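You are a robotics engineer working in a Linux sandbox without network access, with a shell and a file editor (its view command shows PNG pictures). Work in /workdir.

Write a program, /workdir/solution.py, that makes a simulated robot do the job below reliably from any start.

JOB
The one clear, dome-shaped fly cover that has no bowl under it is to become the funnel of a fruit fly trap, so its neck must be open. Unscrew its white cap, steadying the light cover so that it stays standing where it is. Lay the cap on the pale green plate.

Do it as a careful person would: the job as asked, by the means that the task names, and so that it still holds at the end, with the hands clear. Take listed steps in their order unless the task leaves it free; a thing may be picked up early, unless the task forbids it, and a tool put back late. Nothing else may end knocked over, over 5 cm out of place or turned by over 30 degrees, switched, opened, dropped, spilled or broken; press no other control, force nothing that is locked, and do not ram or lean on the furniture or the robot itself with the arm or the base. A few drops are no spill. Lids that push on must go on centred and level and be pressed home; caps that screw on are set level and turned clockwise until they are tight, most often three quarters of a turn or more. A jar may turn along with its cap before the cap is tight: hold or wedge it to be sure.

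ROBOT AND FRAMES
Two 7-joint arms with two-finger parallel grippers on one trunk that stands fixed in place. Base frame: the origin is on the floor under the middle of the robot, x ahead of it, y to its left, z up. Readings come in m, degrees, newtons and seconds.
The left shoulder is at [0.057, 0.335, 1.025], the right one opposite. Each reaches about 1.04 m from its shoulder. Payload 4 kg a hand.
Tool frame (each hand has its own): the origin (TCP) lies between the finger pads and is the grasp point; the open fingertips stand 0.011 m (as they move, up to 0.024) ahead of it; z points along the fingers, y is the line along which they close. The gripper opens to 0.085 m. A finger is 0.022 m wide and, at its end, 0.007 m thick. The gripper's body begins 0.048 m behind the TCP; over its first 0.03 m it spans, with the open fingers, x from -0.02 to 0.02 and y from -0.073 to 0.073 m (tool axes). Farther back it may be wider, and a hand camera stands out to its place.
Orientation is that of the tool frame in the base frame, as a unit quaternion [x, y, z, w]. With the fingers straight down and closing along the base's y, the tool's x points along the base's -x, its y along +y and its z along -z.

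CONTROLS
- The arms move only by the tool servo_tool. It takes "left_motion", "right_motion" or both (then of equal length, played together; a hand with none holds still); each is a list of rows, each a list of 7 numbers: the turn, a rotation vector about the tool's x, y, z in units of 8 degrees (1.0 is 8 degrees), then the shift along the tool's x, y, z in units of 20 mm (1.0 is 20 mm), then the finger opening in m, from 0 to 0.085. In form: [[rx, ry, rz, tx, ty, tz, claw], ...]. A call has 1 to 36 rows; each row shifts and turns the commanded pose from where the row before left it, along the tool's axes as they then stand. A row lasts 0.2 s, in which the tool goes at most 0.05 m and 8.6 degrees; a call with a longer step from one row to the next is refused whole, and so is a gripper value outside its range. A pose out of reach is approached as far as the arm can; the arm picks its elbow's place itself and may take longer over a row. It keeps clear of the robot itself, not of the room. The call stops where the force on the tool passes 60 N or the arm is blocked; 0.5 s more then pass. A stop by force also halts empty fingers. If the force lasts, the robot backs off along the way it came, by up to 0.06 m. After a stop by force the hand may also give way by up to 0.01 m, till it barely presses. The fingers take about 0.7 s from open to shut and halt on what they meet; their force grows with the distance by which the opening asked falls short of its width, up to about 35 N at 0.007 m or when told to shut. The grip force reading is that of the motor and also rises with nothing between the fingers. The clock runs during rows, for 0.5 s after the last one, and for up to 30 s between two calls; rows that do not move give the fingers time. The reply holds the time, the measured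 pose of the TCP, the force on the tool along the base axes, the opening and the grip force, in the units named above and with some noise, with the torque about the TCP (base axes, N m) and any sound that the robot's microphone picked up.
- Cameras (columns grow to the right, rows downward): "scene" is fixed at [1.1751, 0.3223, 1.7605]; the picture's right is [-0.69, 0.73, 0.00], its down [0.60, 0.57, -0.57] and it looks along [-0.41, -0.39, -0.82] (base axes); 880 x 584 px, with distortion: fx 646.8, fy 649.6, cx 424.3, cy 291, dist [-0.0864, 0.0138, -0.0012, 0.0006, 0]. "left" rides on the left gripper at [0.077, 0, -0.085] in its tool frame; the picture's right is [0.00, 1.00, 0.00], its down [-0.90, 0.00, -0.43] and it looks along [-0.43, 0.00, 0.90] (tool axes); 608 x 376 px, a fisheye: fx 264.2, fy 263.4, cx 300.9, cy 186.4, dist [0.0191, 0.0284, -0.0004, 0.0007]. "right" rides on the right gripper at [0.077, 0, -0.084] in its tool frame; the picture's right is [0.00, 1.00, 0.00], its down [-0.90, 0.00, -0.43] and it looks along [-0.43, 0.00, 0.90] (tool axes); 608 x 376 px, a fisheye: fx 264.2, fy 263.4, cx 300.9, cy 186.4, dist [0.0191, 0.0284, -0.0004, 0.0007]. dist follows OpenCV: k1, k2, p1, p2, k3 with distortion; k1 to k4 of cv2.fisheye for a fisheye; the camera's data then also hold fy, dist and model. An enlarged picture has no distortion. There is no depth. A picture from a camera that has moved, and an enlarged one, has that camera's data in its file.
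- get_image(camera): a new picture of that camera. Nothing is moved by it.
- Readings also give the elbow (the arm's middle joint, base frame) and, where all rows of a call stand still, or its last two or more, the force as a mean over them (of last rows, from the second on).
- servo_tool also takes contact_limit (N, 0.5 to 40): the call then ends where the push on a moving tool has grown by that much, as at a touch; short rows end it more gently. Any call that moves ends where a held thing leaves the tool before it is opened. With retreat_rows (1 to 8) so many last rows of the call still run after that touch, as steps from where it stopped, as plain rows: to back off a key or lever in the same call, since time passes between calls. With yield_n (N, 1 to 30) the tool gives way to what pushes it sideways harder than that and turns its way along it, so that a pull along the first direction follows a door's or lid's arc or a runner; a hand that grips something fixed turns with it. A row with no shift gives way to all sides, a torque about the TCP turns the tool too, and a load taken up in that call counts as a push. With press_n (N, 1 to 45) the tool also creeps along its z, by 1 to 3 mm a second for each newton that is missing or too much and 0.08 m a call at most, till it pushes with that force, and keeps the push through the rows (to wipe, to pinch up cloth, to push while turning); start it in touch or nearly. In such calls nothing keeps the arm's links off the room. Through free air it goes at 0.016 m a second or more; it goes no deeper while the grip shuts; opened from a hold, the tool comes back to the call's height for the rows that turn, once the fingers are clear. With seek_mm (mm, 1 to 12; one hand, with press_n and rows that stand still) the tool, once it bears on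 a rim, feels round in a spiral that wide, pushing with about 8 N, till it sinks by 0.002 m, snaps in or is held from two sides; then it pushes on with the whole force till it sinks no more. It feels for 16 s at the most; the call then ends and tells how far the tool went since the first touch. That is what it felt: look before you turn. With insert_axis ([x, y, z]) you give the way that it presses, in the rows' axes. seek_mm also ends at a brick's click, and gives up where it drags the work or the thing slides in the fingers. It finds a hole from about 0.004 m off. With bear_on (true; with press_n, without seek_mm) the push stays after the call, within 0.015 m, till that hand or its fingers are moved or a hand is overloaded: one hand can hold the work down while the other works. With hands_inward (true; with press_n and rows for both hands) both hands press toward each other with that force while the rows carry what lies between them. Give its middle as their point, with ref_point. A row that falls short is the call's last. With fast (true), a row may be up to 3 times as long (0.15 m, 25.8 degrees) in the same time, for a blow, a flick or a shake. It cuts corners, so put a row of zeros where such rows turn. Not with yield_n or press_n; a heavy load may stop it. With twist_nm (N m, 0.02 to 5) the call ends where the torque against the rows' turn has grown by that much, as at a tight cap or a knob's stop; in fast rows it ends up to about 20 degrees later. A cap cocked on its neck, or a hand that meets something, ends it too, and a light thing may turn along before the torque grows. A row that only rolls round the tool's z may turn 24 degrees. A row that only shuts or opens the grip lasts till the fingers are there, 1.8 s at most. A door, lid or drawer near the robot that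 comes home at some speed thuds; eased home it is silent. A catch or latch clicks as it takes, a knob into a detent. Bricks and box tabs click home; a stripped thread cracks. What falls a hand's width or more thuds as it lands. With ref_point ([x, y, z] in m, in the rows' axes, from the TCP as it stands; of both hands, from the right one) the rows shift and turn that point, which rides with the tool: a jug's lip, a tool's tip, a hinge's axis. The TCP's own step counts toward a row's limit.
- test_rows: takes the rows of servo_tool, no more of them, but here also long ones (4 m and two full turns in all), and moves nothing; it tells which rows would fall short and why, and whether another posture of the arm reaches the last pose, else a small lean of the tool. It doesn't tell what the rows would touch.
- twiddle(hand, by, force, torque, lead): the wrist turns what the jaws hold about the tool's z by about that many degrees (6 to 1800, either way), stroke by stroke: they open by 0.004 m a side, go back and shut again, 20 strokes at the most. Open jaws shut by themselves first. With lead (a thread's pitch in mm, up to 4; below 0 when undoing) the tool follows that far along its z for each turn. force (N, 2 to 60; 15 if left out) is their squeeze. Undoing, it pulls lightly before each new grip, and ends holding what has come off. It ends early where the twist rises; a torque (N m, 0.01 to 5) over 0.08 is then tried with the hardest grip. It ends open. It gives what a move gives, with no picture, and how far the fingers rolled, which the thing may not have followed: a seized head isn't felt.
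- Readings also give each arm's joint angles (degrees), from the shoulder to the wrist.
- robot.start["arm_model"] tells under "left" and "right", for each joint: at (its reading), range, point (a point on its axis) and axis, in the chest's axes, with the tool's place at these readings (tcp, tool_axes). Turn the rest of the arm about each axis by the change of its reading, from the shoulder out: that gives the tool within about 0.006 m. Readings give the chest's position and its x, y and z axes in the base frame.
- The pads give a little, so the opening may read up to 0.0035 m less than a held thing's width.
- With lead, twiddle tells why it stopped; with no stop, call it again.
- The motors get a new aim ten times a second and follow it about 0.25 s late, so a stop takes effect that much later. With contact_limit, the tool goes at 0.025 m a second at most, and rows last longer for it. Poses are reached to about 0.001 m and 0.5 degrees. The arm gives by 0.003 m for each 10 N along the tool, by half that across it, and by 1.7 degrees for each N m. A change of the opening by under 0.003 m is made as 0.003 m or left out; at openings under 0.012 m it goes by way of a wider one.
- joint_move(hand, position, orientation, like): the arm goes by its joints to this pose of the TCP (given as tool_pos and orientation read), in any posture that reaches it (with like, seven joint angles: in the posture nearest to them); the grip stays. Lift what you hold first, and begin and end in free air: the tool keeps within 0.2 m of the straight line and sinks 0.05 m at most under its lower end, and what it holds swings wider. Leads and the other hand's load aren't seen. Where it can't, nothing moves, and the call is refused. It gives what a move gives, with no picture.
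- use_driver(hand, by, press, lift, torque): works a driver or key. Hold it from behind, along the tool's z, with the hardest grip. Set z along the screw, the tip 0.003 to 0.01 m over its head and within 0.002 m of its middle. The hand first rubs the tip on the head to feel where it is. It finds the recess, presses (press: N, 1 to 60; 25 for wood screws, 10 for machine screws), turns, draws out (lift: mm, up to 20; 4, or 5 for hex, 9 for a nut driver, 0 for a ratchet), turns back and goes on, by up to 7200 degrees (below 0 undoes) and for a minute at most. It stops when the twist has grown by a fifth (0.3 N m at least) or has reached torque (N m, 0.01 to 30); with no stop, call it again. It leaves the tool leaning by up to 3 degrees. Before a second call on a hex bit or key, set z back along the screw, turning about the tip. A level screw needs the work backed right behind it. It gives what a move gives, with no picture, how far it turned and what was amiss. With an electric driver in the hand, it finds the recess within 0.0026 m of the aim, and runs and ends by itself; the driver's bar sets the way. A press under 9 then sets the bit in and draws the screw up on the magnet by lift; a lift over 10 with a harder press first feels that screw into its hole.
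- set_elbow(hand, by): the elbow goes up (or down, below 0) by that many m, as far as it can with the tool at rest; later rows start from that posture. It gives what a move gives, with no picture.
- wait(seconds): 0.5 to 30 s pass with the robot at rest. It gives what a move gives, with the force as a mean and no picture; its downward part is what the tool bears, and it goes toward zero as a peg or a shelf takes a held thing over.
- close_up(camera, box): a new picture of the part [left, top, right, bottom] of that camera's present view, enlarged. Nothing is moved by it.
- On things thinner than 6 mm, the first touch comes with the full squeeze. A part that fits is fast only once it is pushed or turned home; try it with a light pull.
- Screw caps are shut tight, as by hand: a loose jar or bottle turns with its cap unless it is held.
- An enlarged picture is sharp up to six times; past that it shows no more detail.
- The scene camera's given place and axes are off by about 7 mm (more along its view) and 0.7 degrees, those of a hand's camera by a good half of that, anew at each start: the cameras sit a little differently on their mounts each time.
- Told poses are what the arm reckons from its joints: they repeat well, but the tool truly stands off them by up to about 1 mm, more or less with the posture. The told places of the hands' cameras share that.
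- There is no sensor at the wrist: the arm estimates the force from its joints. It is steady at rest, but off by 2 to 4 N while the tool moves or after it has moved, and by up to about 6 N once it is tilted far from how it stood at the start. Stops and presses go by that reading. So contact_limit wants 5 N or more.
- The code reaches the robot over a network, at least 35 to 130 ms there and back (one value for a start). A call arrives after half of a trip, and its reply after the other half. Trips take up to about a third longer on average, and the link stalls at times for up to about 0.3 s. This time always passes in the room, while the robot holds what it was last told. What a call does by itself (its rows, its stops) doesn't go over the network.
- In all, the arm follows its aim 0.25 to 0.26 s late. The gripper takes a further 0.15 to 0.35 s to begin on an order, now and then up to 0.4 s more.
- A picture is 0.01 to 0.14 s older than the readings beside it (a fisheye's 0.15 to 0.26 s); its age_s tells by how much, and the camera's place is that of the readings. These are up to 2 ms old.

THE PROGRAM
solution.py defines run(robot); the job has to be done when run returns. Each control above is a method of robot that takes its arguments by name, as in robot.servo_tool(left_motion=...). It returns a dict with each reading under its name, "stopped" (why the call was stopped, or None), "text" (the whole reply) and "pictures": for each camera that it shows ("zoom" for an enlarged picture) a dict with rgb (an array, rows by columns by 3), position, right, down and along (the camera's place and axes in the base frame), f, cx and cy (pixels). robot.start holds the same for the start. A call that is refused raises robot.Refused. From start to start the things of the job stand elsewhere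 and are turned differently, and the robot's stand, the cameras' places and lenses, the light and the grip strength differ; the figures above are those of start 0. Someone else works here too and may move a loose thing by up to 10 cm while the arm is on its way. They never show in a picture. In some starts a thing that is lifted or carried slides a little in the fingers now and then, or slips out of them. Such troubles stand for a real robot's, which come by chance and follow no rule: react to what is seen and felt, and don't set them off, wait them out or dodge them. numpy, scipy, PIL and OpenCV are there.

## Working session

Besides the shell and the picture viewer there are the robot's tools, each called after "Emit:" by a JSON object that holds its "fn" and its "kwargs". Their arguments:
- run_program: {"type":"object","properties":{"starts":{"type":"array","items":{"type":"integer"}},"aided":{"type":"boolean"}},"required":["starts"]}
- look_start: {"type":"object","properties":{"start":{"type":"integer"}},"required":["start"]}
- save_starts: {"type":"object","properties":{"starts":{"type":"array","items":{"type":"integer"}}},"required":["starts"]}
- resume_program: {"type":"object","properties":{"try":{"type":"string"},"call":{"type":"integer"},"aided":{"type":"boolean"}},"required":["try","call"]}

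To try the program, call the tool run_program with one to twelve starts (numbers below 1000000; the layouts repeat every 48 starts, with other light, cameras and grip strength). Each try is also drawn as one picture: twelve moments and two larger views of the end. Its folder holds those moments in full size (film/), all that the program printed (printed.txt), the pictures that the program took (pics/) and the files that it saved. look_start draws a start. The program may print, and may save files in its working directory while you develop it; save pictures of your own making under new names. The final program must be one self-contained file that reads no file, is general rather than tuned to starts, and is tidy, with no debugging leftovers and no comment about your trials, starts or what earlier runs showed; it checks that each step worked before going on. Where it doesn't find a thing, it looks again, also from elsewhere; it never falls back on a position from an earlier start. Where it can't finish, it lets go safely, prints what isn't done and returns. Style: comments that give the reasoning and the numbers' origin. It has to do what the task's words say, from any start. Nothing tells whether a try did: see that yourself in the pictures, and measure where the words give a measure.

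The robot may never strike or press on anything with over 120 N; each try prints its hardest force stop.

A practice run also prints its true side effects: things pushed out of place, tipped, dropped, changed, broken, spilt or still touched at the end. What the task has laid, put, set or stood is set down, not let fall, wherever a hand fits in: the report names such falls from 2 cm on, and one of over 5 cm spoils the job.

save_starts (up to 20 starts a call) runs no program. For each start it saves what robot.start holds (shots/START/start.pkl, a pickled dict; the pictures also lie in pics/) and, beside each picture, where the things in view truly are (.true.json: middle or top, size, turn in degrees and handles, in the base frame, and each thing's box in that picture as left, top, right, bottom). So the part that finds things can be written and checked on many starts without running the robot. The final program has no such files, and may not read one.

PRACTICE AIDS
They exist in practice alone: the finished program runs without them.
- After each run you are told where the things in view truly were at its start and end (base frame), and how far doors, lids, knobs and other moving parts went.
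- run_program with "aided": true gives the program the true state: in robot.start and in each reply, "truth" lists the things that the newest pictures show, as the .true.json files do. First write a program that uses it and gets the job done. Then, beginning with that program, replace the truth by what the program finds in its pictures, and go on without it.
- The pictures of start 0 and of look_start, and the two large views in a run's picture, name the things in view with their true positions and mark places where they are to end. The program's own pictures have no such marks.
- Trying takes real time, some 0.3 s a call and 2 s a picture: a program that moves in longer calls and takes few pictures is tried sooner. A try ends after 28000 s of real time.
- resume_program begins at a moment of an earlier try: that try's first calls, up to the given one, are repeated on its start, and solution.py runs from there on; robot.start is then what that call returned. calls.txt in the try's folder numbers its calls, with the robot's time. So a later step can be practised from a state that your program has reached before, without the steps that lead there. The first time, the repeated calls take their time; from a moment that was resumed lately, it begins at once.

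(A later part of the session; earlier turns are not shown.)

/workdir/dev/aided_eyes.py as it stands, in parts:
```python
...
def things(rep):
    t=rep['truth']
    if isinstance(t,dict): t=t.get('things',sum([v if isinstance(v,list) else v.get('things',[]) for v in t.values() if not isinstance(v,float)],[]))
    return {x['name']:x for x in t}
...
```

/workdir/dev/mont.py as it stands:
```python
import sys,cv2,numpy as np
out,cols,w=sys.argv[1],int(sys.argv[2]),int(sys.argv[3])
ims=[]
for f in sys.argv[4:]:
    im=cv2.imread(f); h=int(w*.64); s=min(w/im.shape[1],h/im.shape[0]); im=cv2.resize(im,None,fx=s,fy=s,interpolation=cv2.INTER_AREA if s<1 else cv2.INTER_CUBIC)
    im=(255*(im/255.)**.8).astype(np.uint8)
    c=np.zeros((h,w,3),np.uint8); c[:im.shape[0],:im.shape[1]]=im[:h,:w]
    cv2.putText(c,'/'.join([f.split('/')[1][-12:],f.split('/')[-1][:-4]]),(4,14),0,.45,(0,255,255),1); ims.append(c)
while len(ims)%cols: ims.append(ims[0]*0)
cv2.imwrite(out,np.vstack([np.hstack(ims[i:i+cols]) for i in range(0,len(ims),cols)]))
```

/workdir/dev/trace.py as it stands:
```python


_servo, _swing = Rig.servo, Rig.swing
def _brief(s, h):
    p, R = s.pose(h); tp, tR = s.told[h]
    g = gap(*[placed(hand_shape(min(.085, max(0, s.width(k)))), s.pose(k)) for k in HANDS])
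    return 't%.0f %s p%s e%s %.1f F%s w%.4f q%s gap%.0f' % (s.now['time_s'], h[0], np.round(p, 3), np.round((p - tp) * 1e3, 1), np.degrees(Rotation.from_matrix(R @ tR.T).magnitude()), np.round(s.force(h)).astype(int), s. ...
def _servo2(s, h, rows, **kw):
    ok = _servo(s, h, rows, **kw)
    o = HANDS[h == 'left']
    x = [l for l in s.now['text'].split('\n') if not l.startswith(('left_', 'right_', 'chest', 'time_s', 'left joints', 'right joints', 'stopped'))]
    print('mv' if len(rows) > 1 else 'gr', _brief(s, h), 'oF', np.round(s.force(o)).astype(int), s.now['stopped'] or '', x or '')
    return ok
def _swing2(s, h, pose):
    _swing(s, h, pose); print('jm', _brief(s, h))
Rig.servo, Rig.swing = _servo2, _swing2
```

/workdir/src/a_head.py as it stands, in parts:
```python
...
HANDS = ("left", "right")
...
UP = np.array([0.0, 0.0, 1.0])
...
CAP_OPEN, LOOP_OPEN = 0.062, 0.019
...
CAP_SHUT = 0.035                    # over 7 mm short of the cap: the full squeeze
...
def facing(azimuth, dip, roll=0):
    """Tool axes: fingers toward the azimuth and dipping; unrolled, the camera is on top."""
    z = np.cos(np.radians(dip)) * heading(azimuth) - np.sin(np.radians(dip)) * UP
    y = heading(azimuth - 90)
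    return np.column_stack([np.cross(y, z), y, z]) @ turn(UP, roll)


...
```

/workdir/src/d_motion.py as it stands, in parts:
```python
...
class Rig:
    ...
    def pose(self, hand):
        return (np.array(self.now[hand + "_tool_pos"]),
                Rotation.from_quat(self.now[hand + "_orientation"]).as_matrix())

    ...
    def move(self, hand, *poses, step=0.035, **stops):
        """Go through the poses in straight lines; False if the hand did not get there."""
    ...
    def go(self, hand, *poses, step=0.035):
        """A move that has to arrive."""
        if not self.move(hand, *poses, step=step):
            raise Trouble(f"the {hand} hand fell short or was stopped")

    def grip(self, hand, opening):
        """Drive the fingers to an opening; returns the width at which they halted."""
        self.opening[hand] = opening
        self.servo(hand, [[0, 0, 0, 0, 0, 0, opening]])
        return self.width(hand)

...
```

Emit:
{"fn": "run_program", "kwargs": {"starts": [1,38,30,14], "aided": true}}

```text
start 1: the program ran to its end; ended at 164 s after 77 calls; force stops 0; side effects: none; picture: runs/014_start1/film.png
truly, at the start (base frame, m): dip bowl cover middle [0.96, -0.116, 0.823], turned 37.0 degrees; green side plate middle [1.179, -0.306, 0.761], turned -141.0 degrees
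truly, at the end (base frame, m): dip bowl cover middle [0.96, -0.116, 0.823], turned 37.0 degrees; green side plate middle [1.192, -0.307, 0.761], turned -143.0 degrees
 y-25.0 t6
off 0.08399999999999995
mv t126 r p[ 1.073 -0.308  0.798] e[-2.  -0.2  0.5] 0.2 F[-1  2  7] w0.0493 q[  3  95  20  15  29  -4 -50] gap171 oF [-2  2  1]  
mv t127 r p[ 1.073 -0.308  0.794] e[-2.   0.7  4.7] 0.2 F[-3  2 10] w0.0493 q[  3  96  22  13  27  -4 -50] gap171 oF [-2  2  1]  
gr t130 r p[ 1.074 -0.307  0.796] e[-1.   0.9  7. ] 0.7 F[0 1 4] w0.0755 q[  3  96  23  13  26  -4 -49] gap167 oF [-2  3  1]  
mv t132 r p[ 1.025 -0.31   0.823] e[-2.2 -1.  -1.1] 0.1 F[-1  1  4] w0.0755 q[ 13  83  36  47  11 -22 -46] gap170 oF [-2  2  1]  
   TRUE ver[0.96, -0.116, 0.824] y37.0 t0 ate[1.181, -0.307, 0.761] y-142.0 t0 cap[1.107, -0.308, 0.771] y-31.0 t23
   TRUE ver[0.96, -0.116, 0.823] y37.0 t0 ate[1.181, -0.307, 0.761] y-142.0 t0 cap[1.107, -0.308, 0.771] y-31.0 t23
gr t134 r p[ 1.025 -0.31   0.822] e[-2.2 -0.9 -1.2] 0.1 F[-1  1  4] w0.0000 q[ 13  83  36  47  11 -22 -46] gap176 oF [-2  2  1]  
mv t135 r p[ 1.039 -0.31   0.782] e[-2.  -0.4 -0.5] 0.3 F[-1  1  3] w0.0000 q[ 10  88  33  36  14 -16 -47] gap182 oF [-2  2  1]  
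mv t139 r p[ 1.072 -0.308  0.786] e[-2.1  0.3 -0.2] 0.4 F[-2  1  3] w0.0000 q[  0  98 -16  10  53   2 -36] gap180 oF [-2  2  1]  
mv t142 r p[ 1.02  -0.31   0.808] e[-2.1 -0.2 -0.5] 0.3 F[-1  2  4] w0.0000 q[  5  81  13  47   7 -19 -19] gap178 oF [-2  2  0]  
   TRUE ver[0.96, -0.117, 0.823] y37.0 t0 ate[1.192, -0.307, 0.761] y-143.0 t0 cap[1.121, -0.306, 0.771] y-32.0 t22
mv t145 r p[ 0.944 -0.312  0.912] e[-2.3 -0.5 -0.7] 0.2 F[0 1 4] w0.0755 q[  7  61  12  74   7 -27 -17] gap187 oF [-3  0  1]  
   TRUE ver[0.96, -0.116, 0.823] y37.0 t0 ate[1.192, -0.307, 0.761] y-143.0 t0 cap[1.121, -0.306, 0.771] y-32.0 t22
mv t147 r p[ 0.944 -0.314  1.062] e[-1.8 -2.1 -1.3] 0.3 F[-1  2  3] w0.0755 q[  4  48   6  70  14 -10 -18] gap257 oF [-3  1  1]  
jm t154 r p[ 0.55  -0.33   1.151] e[0. 0. 0.] 0.0 F[-1  1  2] w0.0755 q[-27   0  -1 117 -73  47 100] gap450
gr t155 l p[ 0.98  -0.051  0.874] e[0.2 0.9 0.2] 0.2 F[-2  0  1] w0.0192 q[ 15  95   8  17  44 -37  50] gap450 oF [-1  1  2]  
mv t157 l p[ 0.942 -0.018  0.992] e[ 0.5  0.7 -0.9] 0.2 F[-4  3  0] w0.0192 q[ 14  72   6  50  42 -46  59] gap397 oF [-1  1  2]  
jm t164 l p[0.55  0.33  1.151] e[0. 0. 0.] 0.0 F[-3  3 -3] w0.0192 q[-33   7  -2 109 -68  62 105] gap585
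   TRUE ver[0.96, -0.116, 0.823] y37.0 t0 ate[1.192, -0.307, 0.761] y-143.0 t0
   TRUE ver[0.96, -0.116, 0.823] y37.0 t0 ate[1.192, -0.307, 0.761] y-143.0 t0
   TRUE ver[0.96, -0.116, 0.823] y37.0 t0 ate[1.192, -0.307, 0.761] y-143.0 t0

start 38: the program ran to its end; ended at 162 s after 88 calls; force stops 0; side effects: none; picture: runs/014_start38/film.png
truly, at the start (base frame, m): dip bowl cover middle [0.658, 0.1, 0.823], turned -41.0 degrees; green side plate middle [1.023, -0.258, 0.761], turned -143.0 degrees; dip bowl cover cap middle [0.658, 0.1, 0.892], turned -41.0 degrees
truly, at the end (base frame, m): dip bowl cover middle [0.658, 0.1, 0.823], turned -41.0 degrees; green side plate middle [1.023, -0.258, 0.761], turned -143.0 degrees
[0. 0. 0.] 0.0 F[ 2  0 -2] w0.0189 q[ 57  32   4 104 -34 -24  23] gap103
mv t135 r p[0.509 0.173 0.85 ] e[ 0.1  0.3 -0.2] 0.1 F[ 3  1 -2] w0.0747 q[ 53  52  -4 115 -21 -56   8] gap217 oF [ 1 -1  2]  
   TRUE ver[0.658, 0.1, 0.823] y-41.0 t0 ate[1.023, -0.258, 0.761] y-143.0 t0 cap[0.552, 0.205, 0.758] y-46.0 t0
mv t137 r p[0.546 0.2   0.77 ] e[ 1.  -0.2 -0.5] 0.2 F[ 3  1 -2] w0.0747 q[ 52  65  -3 104 -19 -56   7] gap261 oF [ 1 -1  3]  
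gr t138 r p[0.546 0.201 0.769] e[ 0.5  0.9 -0.6] 0.1 F[ 2  1 -2] w0.0491 q[ 52  65  -3 104 -19 -56   7] gap260 oF [ 1 -1  2]  
mv t140 r p[0.546 0.2   0.95 ] e[ 0.1 -0.   0.4] 0.1 F[ 3  0 -2] w0.0491 q[ 54  41   0 107 -26 -36  15] gap126 oF [ 2 -1  2]  
mv t142 r p[0.652 0.095 0.936] e[ 0.9 -0.2 -0.8] 0.1 F[ 2  1 -3] w0.0491 q[ 32  43  -6 106  -2 -36   6] gap229 oF [ 2 -1  2]  
mv t146 r p[ 0.995 -0.26   0.814] e[ 0.4  0.5 -1.2] 0.5 F[-1  0 -2] w0.0491 q[  4  75   0  53   2 -14  -2] gap567 oF [1 0 2]  
   TRUE ver[0.658, 0.1, 0.823] y-41.0 t0 ate[1.023, -0.258, 0.761] y-143.0 t0 cap[1.003, -0.26, 0.804] y-78.0 t0
off 0.02
mv t147 r p[ 0.995 -0.26   0.783] e[ 0.3  0.1 -0.2] 0.4 F[1 2 0] w0.0491 q[  4  78   0  51   2 -16  -2] gap577 oF [1 0 2]  
mv t148 r p[ 0.995 -0.26   0.775] e[0.2 0.2 0.1] 0.4 F[ 1  1 -1] w0.0491 q[  4  80   0  50   2 -16  -2] gap581 oF [1 0 2]  
gr t150 r p[ 0.995 -0.26   0.775] e[0.2 0.2 0.2] 0.4 F[ 2  1 -1] w0.0751 q[  4  80   0  50   2 -16  -2] gap580 oF [1 0 2]  
mv t151 r p[ 0.95  -0.263  0.816] e[ 0.2  0.1 -0.3] 0.4 F[ 0  1 -2] w0.0751 q[  4  70   1  67   2 -23  -2] gap558 oF [1 0 1]  
   TRUE ver[0.658, 0.1, 0.823] y-41.0 t0 ate[1.023, -0.258, 0.761] y-143.0 t0 cap[1.002, -0.26, 0.762] y-78.0 t0
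   TRUE ver[0.658, 0.1, 0.823] y-41.0 t0 ate[1.023, -0.258, 0.761] y-143.0 t0 cap[1.002, -0.26, 0.762] y-78.0 t0
mv t154 r p[ 0.878 -0.268  0.928] e[ 1.2  0.6 -0.4] 0.4 F[ 0  1 -2] w0.0751 q[  4  51   0  87   1 -25  -2] gap525 oF [ 1 -2  2]  
   TRUE ver[0.658, 0.1, 0.823] y-41.0 t0 ate[1.023, -0.258, 0.761] y-143.0 t0 cap[1.002, -0.26, 0.762] y-78.0 t0
mv t155 r p[ 0.877 -0.269  1.077] e[ 0.8  0.4 -1.5] 0.4 F[ 0  2 -2] w0.0751 q[ 4 38 -1 80  2 -5 -2] gap520 oF [ 1 -1  1]  
jm t162 r p[ 0.55 -0.33  1.15] e[0. 0. 0.] 0.0 F[ 1 -1 -2] w0.0751 q[-33   7  -2 109 -68  62 105] gap571
   TRUE ver[0.658, 0.1, 0.823] y-41.0 t0 ate[1.023, -0.258, 0.761] y-143.0 t0
   TRUE ver[0.658, 0.1, 0.823] y-41.0 t0 ate[1.023, -0.258, 0.761] y-143.0 t0
   TRUE ver[0.658, 0.1, 0.823] y-41.0 t0 ate[1.023, -0.258, 0.761] y-143.0 t0

start 30: the program ran to its end; ended at 184 s after 88 calls; force stops 0; side effects: none; picture: runs/014_start30/film.png
truly, at the start (base frame, m): dip bowl cover middle [0.976, 0.113, 0.823], turned -61.0 degrees; green side plate middle [1.028, -0.157, 0.761], turned 39.0 degrees
truly, at the end (base frame, m): dip bowl cover middle [0.975, 0.113, 0.823], turned -60.0 degrees; green side plate middle [1.028, -0.157, 0.761], turned 40.0 degrees
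.157, 0.761] y39.0 t0
jm t154 r p[0.869 0.223 1.031] e[0. 0. 0.] 0.0 F[0 1 0] w0.0188 q[34 66  0 30  0 18  0] gap174
mv t156 r p[0.832 0.197 0.849] e[ 0.2 -0.4 -1. ] 0.5 F[-1  1  0] w0.0748 q[ 34  71  -1  55   0 -12   1] gap242 oF [-1  0  1]  
   TRUE ver[0.975, 0.113, 0.823] y-60.0 t0 ate[1.028, -0.157, 0.761] y39.0 t0 cap[0.876, 0.228, 0.758] y-67.0 t0
mv t159 r p[0.87  0.223 0.769] e[ 1.  -0.7 -1.3] 0.5 F[1 2 1] w0.0748 q[34 88 -2 30  1 -4  1] gap282 oF [-1  0  0]  
gr t160 r p[0.87  0.223 0.77 ] e[ 0.7 -0.6 -0.2] 0.5 F[0 2 2] w0.0492 q[34 88 -2 31  1 -4  1] gap281 oF [-1  0  0]  
mv t162 r p[0.87  0.223 0.95 ] e[ 0.3  0.  -0.1] 0.4 F[ 0  0 -2] w0.0492 q[34 70 -1 36  0  7  1] gap188 oF [-1  0  0]  
mv t164 r p[0.969 0.111 0.938] e[1.3 0.8 1.3] 0.3 F[-1  2  0] w0.0492 q[26 80  0 16  0 18  1] gap289 oF [-1  0  1]  
mv t168 r p[ 1.002 -0.161  0.815] e[ 1.5  0.6 -0.2] 0.4 F[1 1 0] w0.0492 q[ 9 78 -2 46  1 -9  1] gap502 oF [-1  0  1]  
   TRUE ver[0.975, 0.113, 0.823] y-60.0 t0 ate[1.028, -0.157, 0.761] y39.0 t0 cap[1.011, -0.16, 0.804] y-91.0 t0
off 0.02
mv t169 r p[ 1.002 -0.161  0.783] e[ 2.1  0.8 -0.4] 0.4 F[0 1 0] w0.0492 q[  9  81  -2  43   1 -11   1] gap515 oF [-1  0  1]  
mv t171 r p[ 1.002 -0.161  0.775] e[1.9 0.8 0.3] 0.5 F[1 1 1] w0.0492 q[  9  82  -2  43   1 -11   1] gap518 oF [-1  0  1]  
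gr t172 r p[ 1.002 -0.161  0.775] e[2.  0.9 0.5] 0.4 F[1 1 1] w0.0752 q[  9  82  -2  43   1 -11   1] gap518 oF [-1  0  1]  
mv t174 r p[ 0.957 -0.17   0.816] e[ 1.4 -0.2  0.3] 0.4 F[ 3  1 -1] w0.0752 q[  9  72  -2  62   1 -19   1] gap498 oF [-1  0  1]  
   TRUE ver[0.975, 0.113, 0.823] y-60.0 t0 ate[1.028, -0.157, 0.761] y40.0 t0 cap[1.011, -0.159, 0.762] y-90.0 t0
   TRUE ver[0.975, 0.113, 0.823] y-60.0 t0 ate[1.028, -0.157, 0.761] y40.0 t0 cap[1.011, -0.159, 0.762] y-90.0 t0
mv t176 r p[ 0.885 -0.183  0.929] e[ 1.9 -0.   0.2] 0.5 F[0 0 0] w0.0752 q[  9  53  -2  83   0 -22   1] gap468 oF [-1 -1  1]  
   TRUE ver[0.975, 0.113, 0.823] y-60.0 t0 ate[1.028, -0.157, 0.761] y40.0 t0 cap[1.011, -0.159, 0.762] y-90.0 t0
mv t178 r p[ 0.885 -0.182  1.078] e[ 1.3  0.4 -0.1] 0.4 F[1 1 0] w0.0752 q[ 9 41 -2 76  0 -2  1] gap461 oF [-1 -1  1]  
jm t184 r p[ 0.55 -0.33  1.15] e[0. 0. 0.] 0.0 F[1 1 0] w0.0752 q[-32   7  -1 109 -68  62 105] gap568
   TRUE ver[0.975, 0.113, 0.823] y-60.0 t0 ate[1.028, -0.157, 0.761] y40.0 t0
   TRUE ver[0.975, 0.113, 0.823] y-60.0 t0 ate[1.028, -0.157, 0.761] y40.0 t0
   TRUE ver[0.975, 0.113, 0.823] y-60.0 t0 ate[1.028, -0.157, 0.761] y40.0 t0

start 14: the program ran to its end; ended at 187 s after 87 calls; force stops 0; side effects: none; picture: runs/014_start14/film.png
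truly, at the start (base frame, m): dip bowl cover middle [0.96, -0.117, 0.823], turned 16.0 degrees; green side plate middle [1.158, -0.337, 0.761], turned -143.0 degrees
truly, at the end (base frame, m): dip bowl cover middle [0.96, -0.117, 0.823], turned 40.0 degrees; green side plate middle [1.149, -0.336, 0.761], turned -146.0 degrees
813] y-12.0 t7
off 0.06999999999999997
mv t149 r p[ 1.073 -0.337  0.797] e[-2.6 -0.9  1.2] 0.4 F[ 0  0 -1] w0.0499 q[  2  95  24  15  33  -4 -56] gap196 oF [-3 -2 -2]  
mv t150 r p[ 1.074 -0.337  0.792] e[-1.3 -0.9  5.1] 0.6 F[-1  0  4] w0.0499 q[  1  97  19  11  36  -2 -56] gap197 oF [-3 -2 -1]  
gr t152 r p[ 1.074 -0.337  0.788] e[-1.7 -0.2  1.9] 0.3 F[-1  0  0] w0.0749 q[  1  97  15  11  40  -2 -56] gap194 oF [-3 -2 -2]  
mv t155 r p[ 1.026 -0.337  0.822] e[-1.5 -0.4  0.3] 0.2 F[-2  0 -1] w0.0749 q[ 14  85  45  47  14 -22 -58] gap192 oF [-2 -1 -1]  
   TRUE ver[0.96, -0.117, 0.824] y40.0 t0 ate[1.151, -0.335, 0.761] y-144.0 t0 cap[1.102, -0.336, 0.762] y-10.0 t0
   TRUE ver[0.96, -0.117, 0.824] y40.0 t0 ate[1.151, -0.335, 0.761] y-144.0 t0 cap[1.102, -0.336, 0.762] y-10.0 t0
gr t157 r p[ 1.025 -0.336  0.823] e[-2.3 -0.3  1.2] 0.2 F[-2  0 -1] w0.0000 q[ 14  85  45  47  14 -22 -58] gap198 oF [-2 -1 -1]  
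mv t158 r p[ 1.034 -0.336  0.791] e[-2.5 -1.1  0.4] 0.4 F[-2  0 -1] w0.0000 q[ 12  89  44  40  14 -19 -58] gap202 oF [-2 -2 -1]  
mv t162 r p[ 1.07  -0.337  0.783] e[-2.1 -1.2  0.8] 0.5 F[-2  0 -2] w0.0000 q[  1  96  16  13  43  -2 -60] gap205 oF [-2 -2 -1]  
mv t164 r p[ 1.015 -0.336  0.818] e[-2.4 -0.9  1.2] 0.4 F[-1  0 -1] w0.0000 q[ 16  84  47  51  16 -24 -62] gap199 oF [-3 -2 -1]  
   TRUE ver[0.96, -0.117, 0.824] y40.0 t0 ate[1.149, -0.336, 0.761] y-146.0 t0 cap[1.115, -0.334, 0.762] y-13.0 t0
mv t165 r p[ 0.938 -0.335  0.922] e[-2.9 -0.2  0.4] 0.5 F[-2  0  0] w0.0751 q[ 24  68  49  77  22 -34 -61] gap207 oF [-3 -1 -2]  
   TRUE ver[0.96, -0.117, 0.824] y40.0 t0 ate[1.149, -0.336, 0.761] y-146.0 t0 cap[1.115, -0.334, 0.762] y-13.0 t0
mv t167 r p[ 0.938 -0.336  1.072] e[-3.  -1.2  0.3] 0.3 F[-2 -1 -1] w0.0751 q[ 19  50  39  72  49 -20 -73] gap279 oF [-3 -1 -1]  
jm t177 r p[ 0.55 -0.33  1.15] e[0. 0. 0.] 0.0 F[-1 -1  0] w0.0751 q[-21   0   5 117 -73  47 100] gap448
gr t178 l p[ 0.977 -0.052  0.874] e[-0.5  0.7  0.4] 0.1 F[-3 -2 -2] w0.0192 q[ 16  94   8  20  44 -37  51] gap447 oF [-1 -2  0]  
mv t180 l p[ 0.939 -0.019  0.994] e[-0.7  0.8  1.3] 0.1 F[-3 -2 -1] w0.0192 q[ 15  72   6  52  42 -45  59] gap393 oF [-1 -1  1]  
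jm t187 l p[0.55 0.33 1.15] e[0. 0. 0.] 0.0 F[1 1 0] w0.0192 q[-29   7   3 109 -68  62 106] gap585
   TRUE ver[0.96, -0.117, 0.823] y40.0 t0 ate[1.149, -0.336, 0.761] y-146.0 t0
   TRUE ver[0.96, -0.117, 0.823] y40.0 t0 ate[1.149, -0.336, 0.761] y-146.0 t0
   TRUE ver[0.96, -0.117, 0.823] y40.0 t0 ate[1.149, -0.336, 0.761] y-146.0 t0
```

```bash
cd /workdir; grep -n "" runs/014_start1/calls.txt | sed -n 55,70p; grep -v TRUE runs/014_start1/printed.txt | cut -c1-150 | sed -n '8,16p;46,56p'; grep TRUE runs/014_start1/printed.txt | sed -n 8,11p; ls runs/014_start1/pics | grep png | tr '\n' ' '; python3 dev/mont.py dev/v.jpg 5 400 runs/014_start1/pics/*zoom.png
```

```text
55:55 124.3 s servo_tool
56:56 124.4 s close_up
57:57 125.9 s servo_tool
58:58 127.3 s servo_tool
59:59 129.6 s servo_tool
60:60 131.7 s servo_tool
61:61 131.8 s close_up
62:62 132.0 s close_up
63:63 133.9 s servo_tool
64:64 135.2 s servo_tool
65:65 139.2 s servo_tool
66:66 142.5 s servo_tool
67:67 142.6 s close_up
68:68 144.8 s servo_tool
69:69 144.9 s close_up
70:70 146.6 s servo_tool
jm t36 r p[ 0.55 -0.33  1.15] e[0. 0. 0.] 0.0 F[0 1 2] w0.0625 q[-17   0   9 117 -73  47 100] gap575
namespace(merit=np.float64(159.7543817331731), holder='left', turner='right', spot=(0.057, 0.025), azimuth=np.float64(-41.3537438040676), dip=24, firs
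jm t44 l p[ 0.941 -0.019  1.03 ] e[0. 0. 0.] 0.0 F[-4  2  0] w0.0625 q[ 14  69   5  51  44 -44  56] gap380
mv t45 l p[ 0.942 -0.018  0.992] e[0.3 0.7 0.1] 0.4 F[-4  0 -1] w0.0192 q[ 14  72   5  50  42 -45  59] gap395 oF [-1  1  2]  
mv t47 l p[ 0.942 -0.018  0.872] e[0.7 0.4 0.1] 0.3 F[-3  3  1] w0.0192 q[ 14  85   5  43  38 -49  64] gap451 oF [-1  1  2]  
mv t49 l p[ 0.98  -0.051  0.874] e[ 0.5  1.1 -0.3] 0.4 F[-4  1  0] w0.0192 q[ 15  95   9  17  45 -37  49] gap449 oF [-1  1  2]  
gr t50 l p[ 0.98  -0.051  0.874] e[0.5 1.2 0. ] 0.4 F[-4  1  0] w0.0073 q[ 15  95   9  17  45 -37  49] gap449 oF [-1  1  2]  
jm t59 r p[ 0.896 -0.149  1.03 ] e[0. 0. 0.] 0.0 F[-1  2  3] w0.0625 q[  5  48   1  71  81 -21 -71] gap123
mv t60 r p[ 0.896 -0.149  0.982] e[ 0.2 -0.2  0.2] 0.1 F[-1  2  3] w0.0625 q[  5  51   1  73  68 -23 -57] gap98 oF [-4  2  2]  
lift [ 0.   0.1 -2.9]
mv t121 r p[ 0.942 -0.125  0.936] e[-2.3 -1.5 -0.2] 0.2 F[-1  2  1] w0.0493 q[  4  61  -5  61  73 -17 -59] gap47 oF [-2  2  2]  
mv t124 r p[ 1.073 -0.309  0.83 ] e[-1.9 -0.4 -0.3] 0.4 F[0 2 3] w0.0493 q[  3  90  16  20  34  -5 -50] gap167 oF [-2  2  1]  
off 0.08399999999999995
mv t126 r p[ 1.073 -0.308  0.798] e[-2.  -0.2  0.5] 0.2 F[-1  2  7] w0.0493 q[  3  95  20  15  29  -4 -50] gap171 oF [-2  2  1]  
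mv t127 r p[ 1.073 -0.308  0.794] e[-2.   0.7  4.7] 0.2 F[-3  2 10] w0.0493 q[  3  96  22  13  27  -4 -50] gap171 oF [-2  2  1]  
gr t130 r p[ 1.074 -0.307  0.796] e[-1.   0.9  7. ] 0.7 F[0 1 4] w0.0755 q[  3  96  23  13  26  -4 -49] gap167 oF [-2  3  1]  
mv t132 r p[ 1.025 -0.31   0.823] e[-2.2 -1.  -1.1] 0.1 F[-1  1  4] w0.0755 q[ 13  83  36  47  11 -22 -46] gap170 oF [-2  2  1]  
gr t134 r p[ 1.025 -0.31   0.822] e[-2.2 -0.9 -1.2] 0.1 F[-1  1  4] w0.0000 q[ 13  83  36  47  11 -22 -46] gap176 oF [-2  2  1]  
mv t135 r p[ 1.039 -0.31   0.782] e[-2.  -0.4 -0.5] 0.3 F[-1  1  3] w0.0000 q[ 10  88  33  36  14 -16 -47] gap182 oF [-2  2  1]  
mv t139 r p[ 1.072 -0.308  0.786] e[-2.1  0.3 -0.2] 0.4 F[-2  1  3] w0.0000 q[  0  98 -16  10  53   2 -36] gap180 oF [-2  2  1]  
   TRUE ver[0.96, -0.116, 0.823] y37.0 t0 ate[1.179, -0.306, 0.761] y-141.0 t0 cap[0.96, -0.116, 0.892] y37.0 t0
   TRUE ver[0.96, -0.116, 0.824] y37.0 t0 ate[1.179, -0.306, 0.761] y-141.0 t0 cap[0.959, -0.117, 0.921] y1.0 t2
   TRUE ver[0.96, -0.116, 0.824] y37.0 t0 ate[1.179, -0.306, 0.761] y-141.0 t0 cap[1.092, -0.308, 0.811] y-25.0 t6
   TRUE ver[0.96, -0.116, 0.824] y37.0 t0 ate[1.181, -0.307, 0.761] y-142.0 t0 cap[1.107, -0.308, 0.771] y-31.0 t23
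000_left.png 000_right.png 000_scene.png 006_zoom.png 009_zoom.png 013_zoom.png 016_zoom.png 018_zoom.png 022_zoom.png 024_zoom.png 031_zoom.png 071_zoom.png 073_zoom.png 079_zoom.png 080_zoom.png 087_zoom.png 089_zoom.png 097_zoom.png 098_zoom.png 099_zoom.png 
```

View /workdir/dev/v.jpg

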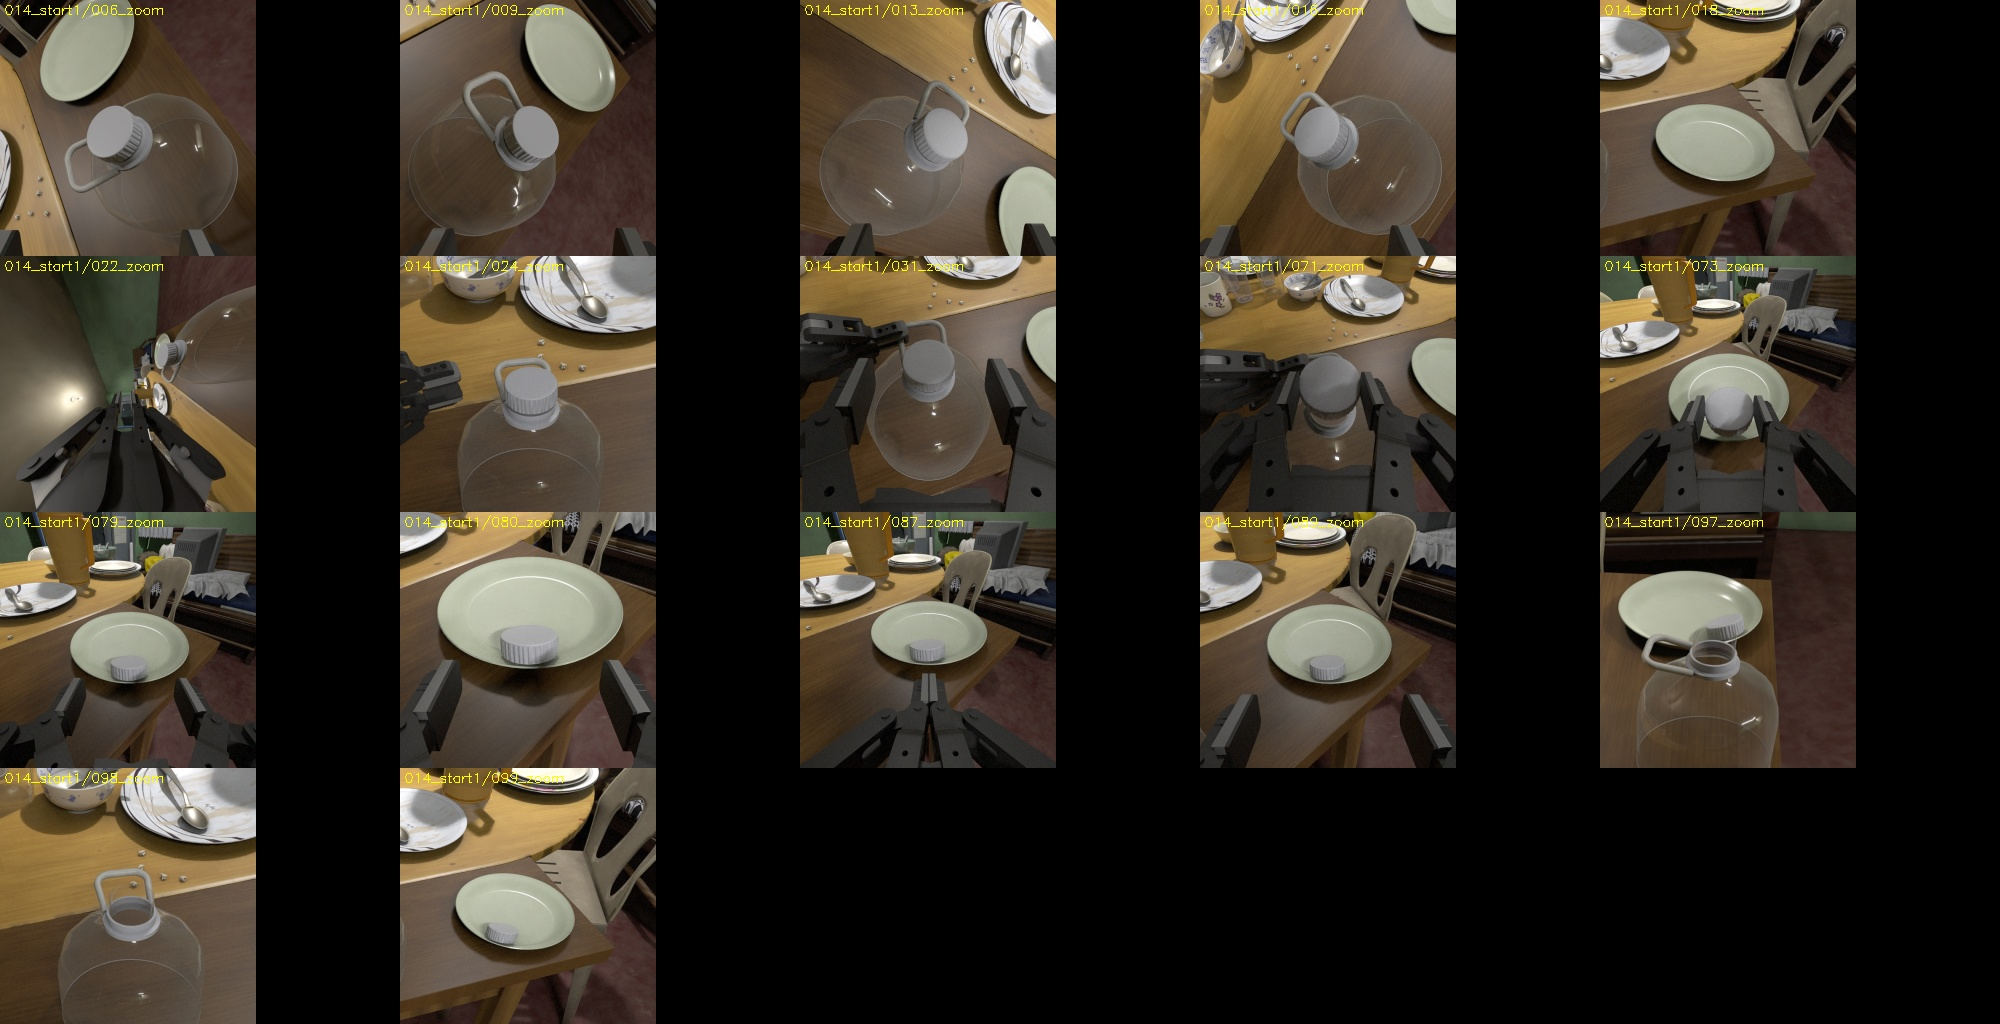

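```bash
cd /workdir; cat > dev/x1.py <<'E'

def run(robot):
    class R2(Rig):
        def __init__(s,robot):
            s.robot,s.now=robot,dict(robot.start); s.told={h:s.pose(h) for h in HANDS}; s.opening={'left':0,'right':CAP_SHUT}
    rig=R2(robot); h='right'
    def T():
        t=things(robot.get_image(camera='right')); print('   TRUE',*[(n[-3:],t[n]['centre'],t[n]['tilt']) for n in('green side plate','dip bowl cover cap') if n in t])
    p,R=rig.told[h]; T()
    for z in (.803,.799,.796,.793,.790):
        rig.move(h,(np.r_[p[:2],z+.003],R),(np.r_[p[:2],z],R),step=.003,contact_limit=6); T()
        print([l for l in rig.now['text'].split('\n') if l.startswith('stop')])
    rig.grip(h,CAP_OPEN); T()
    rig.go(h,(np.r_[p[:2],.79]-.05*R[:,2]+.012*UP,R))
    rig.grip(h,0); R=facing(1.2,18)
    rig.go(h,(np.array([1.03,-.309,.7935]),R))
    for x in (1.05,1.06,1.066,1.071,1.075,1.078):
        rig.move(h,(np.array([x,-.308,.7935]),R),step=.003); T()
E
cat src/a_head.py dev/aided_eyes.py src/c_plan.py src/d_motion.py dev/x1.py dev/trace.py > solution.py
```

```text
(no output)
```

Emit:
{"fn": "resume_program", "kwargs": {"try": "014_start1", "call": 56, "aided": true}}

```text
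start 1: the program ran to its end; ended at 151 s after 28 calls; force stops 0; side effects: cover dip is still touched; picture: runs/015_start1/film.png
truly, at the start (base frame, m): dip bowl cover middle [0.96, -0.116, 0.823], turned 37.0 degrees; green side plate middle [1.179, -0.306, 0.761], turned -141.0 degrees
truly, at the end (base frame, m): dip bowl cover middle [0.96, -0.116, 0.824], turned 37.0 degrees; green side plate middle [1.18, -0.305, 0.761], turned -140.0 degrees; dip bowl cover cap middle [1.131, -0.305, 0.762], turned -33.0 degrees; rice crumb middle [1.159, -0.017, 0.753], turned 165.0 degrees; rice crumb middle [1.193, -0.045, 0.753], turned -45.0 degrees; rice crumb middle [1.196, -0.008, 0.753], turned 25.0 degrees; rice crumb middle [1.2, -0.069, 0.753], turned 95.0 degrees; rice crumb middle [1.228, 0.006, 0.753], turned -125.0 degrees; dirty teaspoon middle [1.314, 0.119, 0.79], turned -59.0 degrees; blue pattern bowl middle [1.303, 0.151, 0.776], turned -45.0 degrees; dirty spoon middle [1.373, 0.014, 0.766], turned 46.0 degrees; dirty teaspoon middle [1.337, 0.14, 0.79], turned -19.0 degrees; swirl plate middle [1.38, -0.022, 0.761], turned -45.0 degrees; flower mug middle [1.11, 0.353, 0.798], turned 118.0 degrees; drinking glass middle [1.269, 0.25, 0.805], turned -45.0 degrees; plastic tumbler middle [1.196, 0.314, 0.805], turned -45.0 degrees
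, -0.306, 0.761], 0) ('cap', [1.092, -0.308, 0.783], 6)
[]
mv t131 r p[ 1.073 -0.308  0.799] e[0.4 0.4 2.8] 0.2 F[-1  2  6] w0.0493 q[  3  95  15  14  35  -4 -50] gap171 oF [-2  2  1]  
   TRUE ('ate', [1.179, -0.306, 0.761], 0) ('cap', [1.093, -0.308, 0.782], 6)
[]
mv t132 r p[ 1.074 -0.309  0.799] e[0.9 0.2 5.6] 0.4 F[-1  2  9] w0.0493 q[  2  95  14  13  36  -3 -50] gap171 oF [-2  2  2]  
   TRUE ('ate', [1.179, -0.306, 0.761], 0) ('cap', [1.093, -0.308, 0.782], 6)
[]
mv t133 r p[ 1.074 -0.309  0.797] e[0.9 0.1 7. ] 0.5 F[-2  2 10] w0.0493 q[  2  96  14  13  36  -3 -50] gap172 oF [-2  2  1]  
   TRUE ('ate', [1.179, -0.306, 0.766], 4) ('cap', [1.093, -0.308, 0.78], 6)
[]
gr t136 r p[ 1.074 -0.309  0.798] e[ 1.3 -0.4  8.2] 0.4 F[0 2 4] w0.0625 q[  2  96  13  13  36  -3 -50] gap170 oF [-3  3  1]  
   TRUE ('ate', [1.18, -0.305, 0.761], 0) ('cap', [1.098, -0.308, 0.774], 30)
mv t138 r p[ 1.025 -0.31   0.818] e[0.  0.4 1.8] 0.5 F[0 2 4] w0.0625 q[ 12  83  35  47  11 -22 -46] gap173 oF [-3  2  0]  
gr t140 r p[ 1.025 -0.31   0.817] e[ 0.  -0.1  1.2] 0.5 F[0 1 4] w0.0000 q[ 13  84  36  47  10 -22 -45] gap177 oF [-3  2  0]  
gr t141 r p[ 1.03  -0.309  0.794] e[ 0.1 -0.1  0.4] 0.5 F[0 1 4] w0.0000 q[ 12  86  35  42  10 -19 -46] gap178 oF [-3  2  1]  
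mv t143 r p[ 1.05  -0.308  0.794] e[ 0.  -0.1  0.7] 0.5 F[-1  2  3] w0.0000 q[  9  89  32  32  15 -13 -47] gap176 oF [-3  2  0]  
   TRUE ('ate', [1.18, -0.305, 0.761], 0) ('cap', [1.098, -0.308, 0.774], 30)
mv t146 r p[ 1.061 -0.308  0.795] e[ 0.8 -0.3  1.9] 0.5 F[-1  2  3] w0.0000 q[  6  91  28  25  20  -9 -48] gap176 oF [-3  2  1]  
   TRUE ('ate', [1.18, -0.305, 0.761], 0) ('cap', [1.105, -0.309, 0.772], 24)
mv t147 r p[ 1.066 -0.309  0.795] e[ 0.1 -0.8  1.4] 0.6 F[-1  2  4] w0.0000 q[  5  92  23  21  25  -6 -49] gap177 oF [-3  2  0]  
   TRUE ('ate', [1.18, -0.305, 0.761], 0) ('cap', [1.131, -0.305, 0.762], 0)
mv t148 r p[ 1.072 -0.308  0.795] e[0.5 0.  1.7] 0.6 F[-2  1  4] w0.0000 q[  3  94  12  15  35  -2 -48] gap176 oF [-3  3  0]  
   TRUE ('ate', [1.18, -0.305, 0.761], 0) ('cap', [1.131, -0.305, 0.762], 0)
mv t149 r p[ 1.075 -0.308  0.794] e[0.2 0.  1. ] 0.5 F[-1  2  4] w0.0000 q[  0  98 -15   8  48   3 -34] gap177 oF [-3  2  0]  
   TRUE ('ate', [1.18, -0.305, 0.761], 0) ('cap', [1.131, -0.305, 0.762], 0)
mv t151 r p[ 1.077 -0.308  0.795] e[-1.4  0.3  1.8] 0.5 F[0 2 3] w0.0000 q[  1 100 -31   3  48   5 -18] gap176 oF [-3  2  0]  
   TRUE ('ate', [1.18, -0.305, 0.761], 0) ('cap', [1.131, -0.305, 0.762], 0)
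```

```bash
cd /workdir; cut -c1-200 runs/015_start1/printed.txt | head -20
```

```text
   TRUE ('ate', [1.179, -0.306, 0.761], 0) ('cap', [1.092, -0.308, 0.811], 6)
mv t128 r p[ 1.073 -0.309  0.804] e[ 0.1 -0.1  1.1] 0.2 F[-1  2  4] w0.0493 q[  3  94  16  16  34  -4 -50] gap170 oF [-1  2  2]  
   TRUE ('ate', [1.179, -0.306, 0.761], 0) ('cap', [1.093, -0.308, 0.788], 6)
[]
mv t129 r p[ 1.073 -0.309  0.8  ] e[0.2 0.  0.9] 0.2 F[0 2 4] w0.0493 q[  3  95  16  15  34  -4 -50] gap171 oF [-2  2  1]  
   TRUE ('ate', [1.179, -0.306, 0.761], 0) ('cap', [1.092, -0.308, 0.783], 6)
[]
mv t131 r p[ 1.073 -0.308  0.799] e[0.4 0.4 2.8] 0.2 F[-1  2  6] w0.0493 q[  3  95  15  14  35  -4 -50] gap171 oF [-2  2  1]  
   TRUE ('ate', [1.179, -0.306, 0.761], 0) ('cap', [1.093, -0.308, 0.782], 6)
[]
mv t132 r p[ 1.074 -0.309  0.799] e[0.9 0.2 5.6] 0.4 F[-1  2  9] w0.0493 q[  2  95  14  13  36  -3 -50] gap171 oF [-2  2  2]  
   TRUE ('ate', [1.179, -0.306, 0.761], 0) ('cap', [1.093, -0.308, 0.782], 6)
[]
mv t133 r p[ 1.074 -0.309  0.797] e[0.9 0.1 7. ] 0.5 F[-2  2 10] w0.0493 q[  2  96  14  13  36  -3 -50] gap172 oF [-2  2  1]  
   TRUE ('ate', [1.179, -0.306, 0.766], 4) ('cap', [1.093, -0.308, 0.78], 6)
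[]
gr t136 r p[ 1.074 -0.309  0.798] e[ 1.3 -0.4  8.2] 0.4 F[0 2 4] w0.0625 q[  2  96  13  13  36  -3 -50] gap170 oF [-3  3  1]  
   TRUE ('ate', [1.18, -0.305, 0.761], 0) ('cap', [1.098, -0.308, 0.774], 30)
mv t138 r p[ 1.025 -0.31   0.818] e[0.  0.4 1.8] 0.5 F[0 2 4] w0.0625 q[ 12  83  35  47  11 -22 -46] gap173 oF [-3  2  0]  
gr t140 r p[ 1.025 -0.31   0.817] e[ 0.  -0.1  1.2] 0.5 F[0 1 4] w0.0000 q[ 13  84  36  47  10 -22 -45] gap177 oF [-3  2  0]  
```

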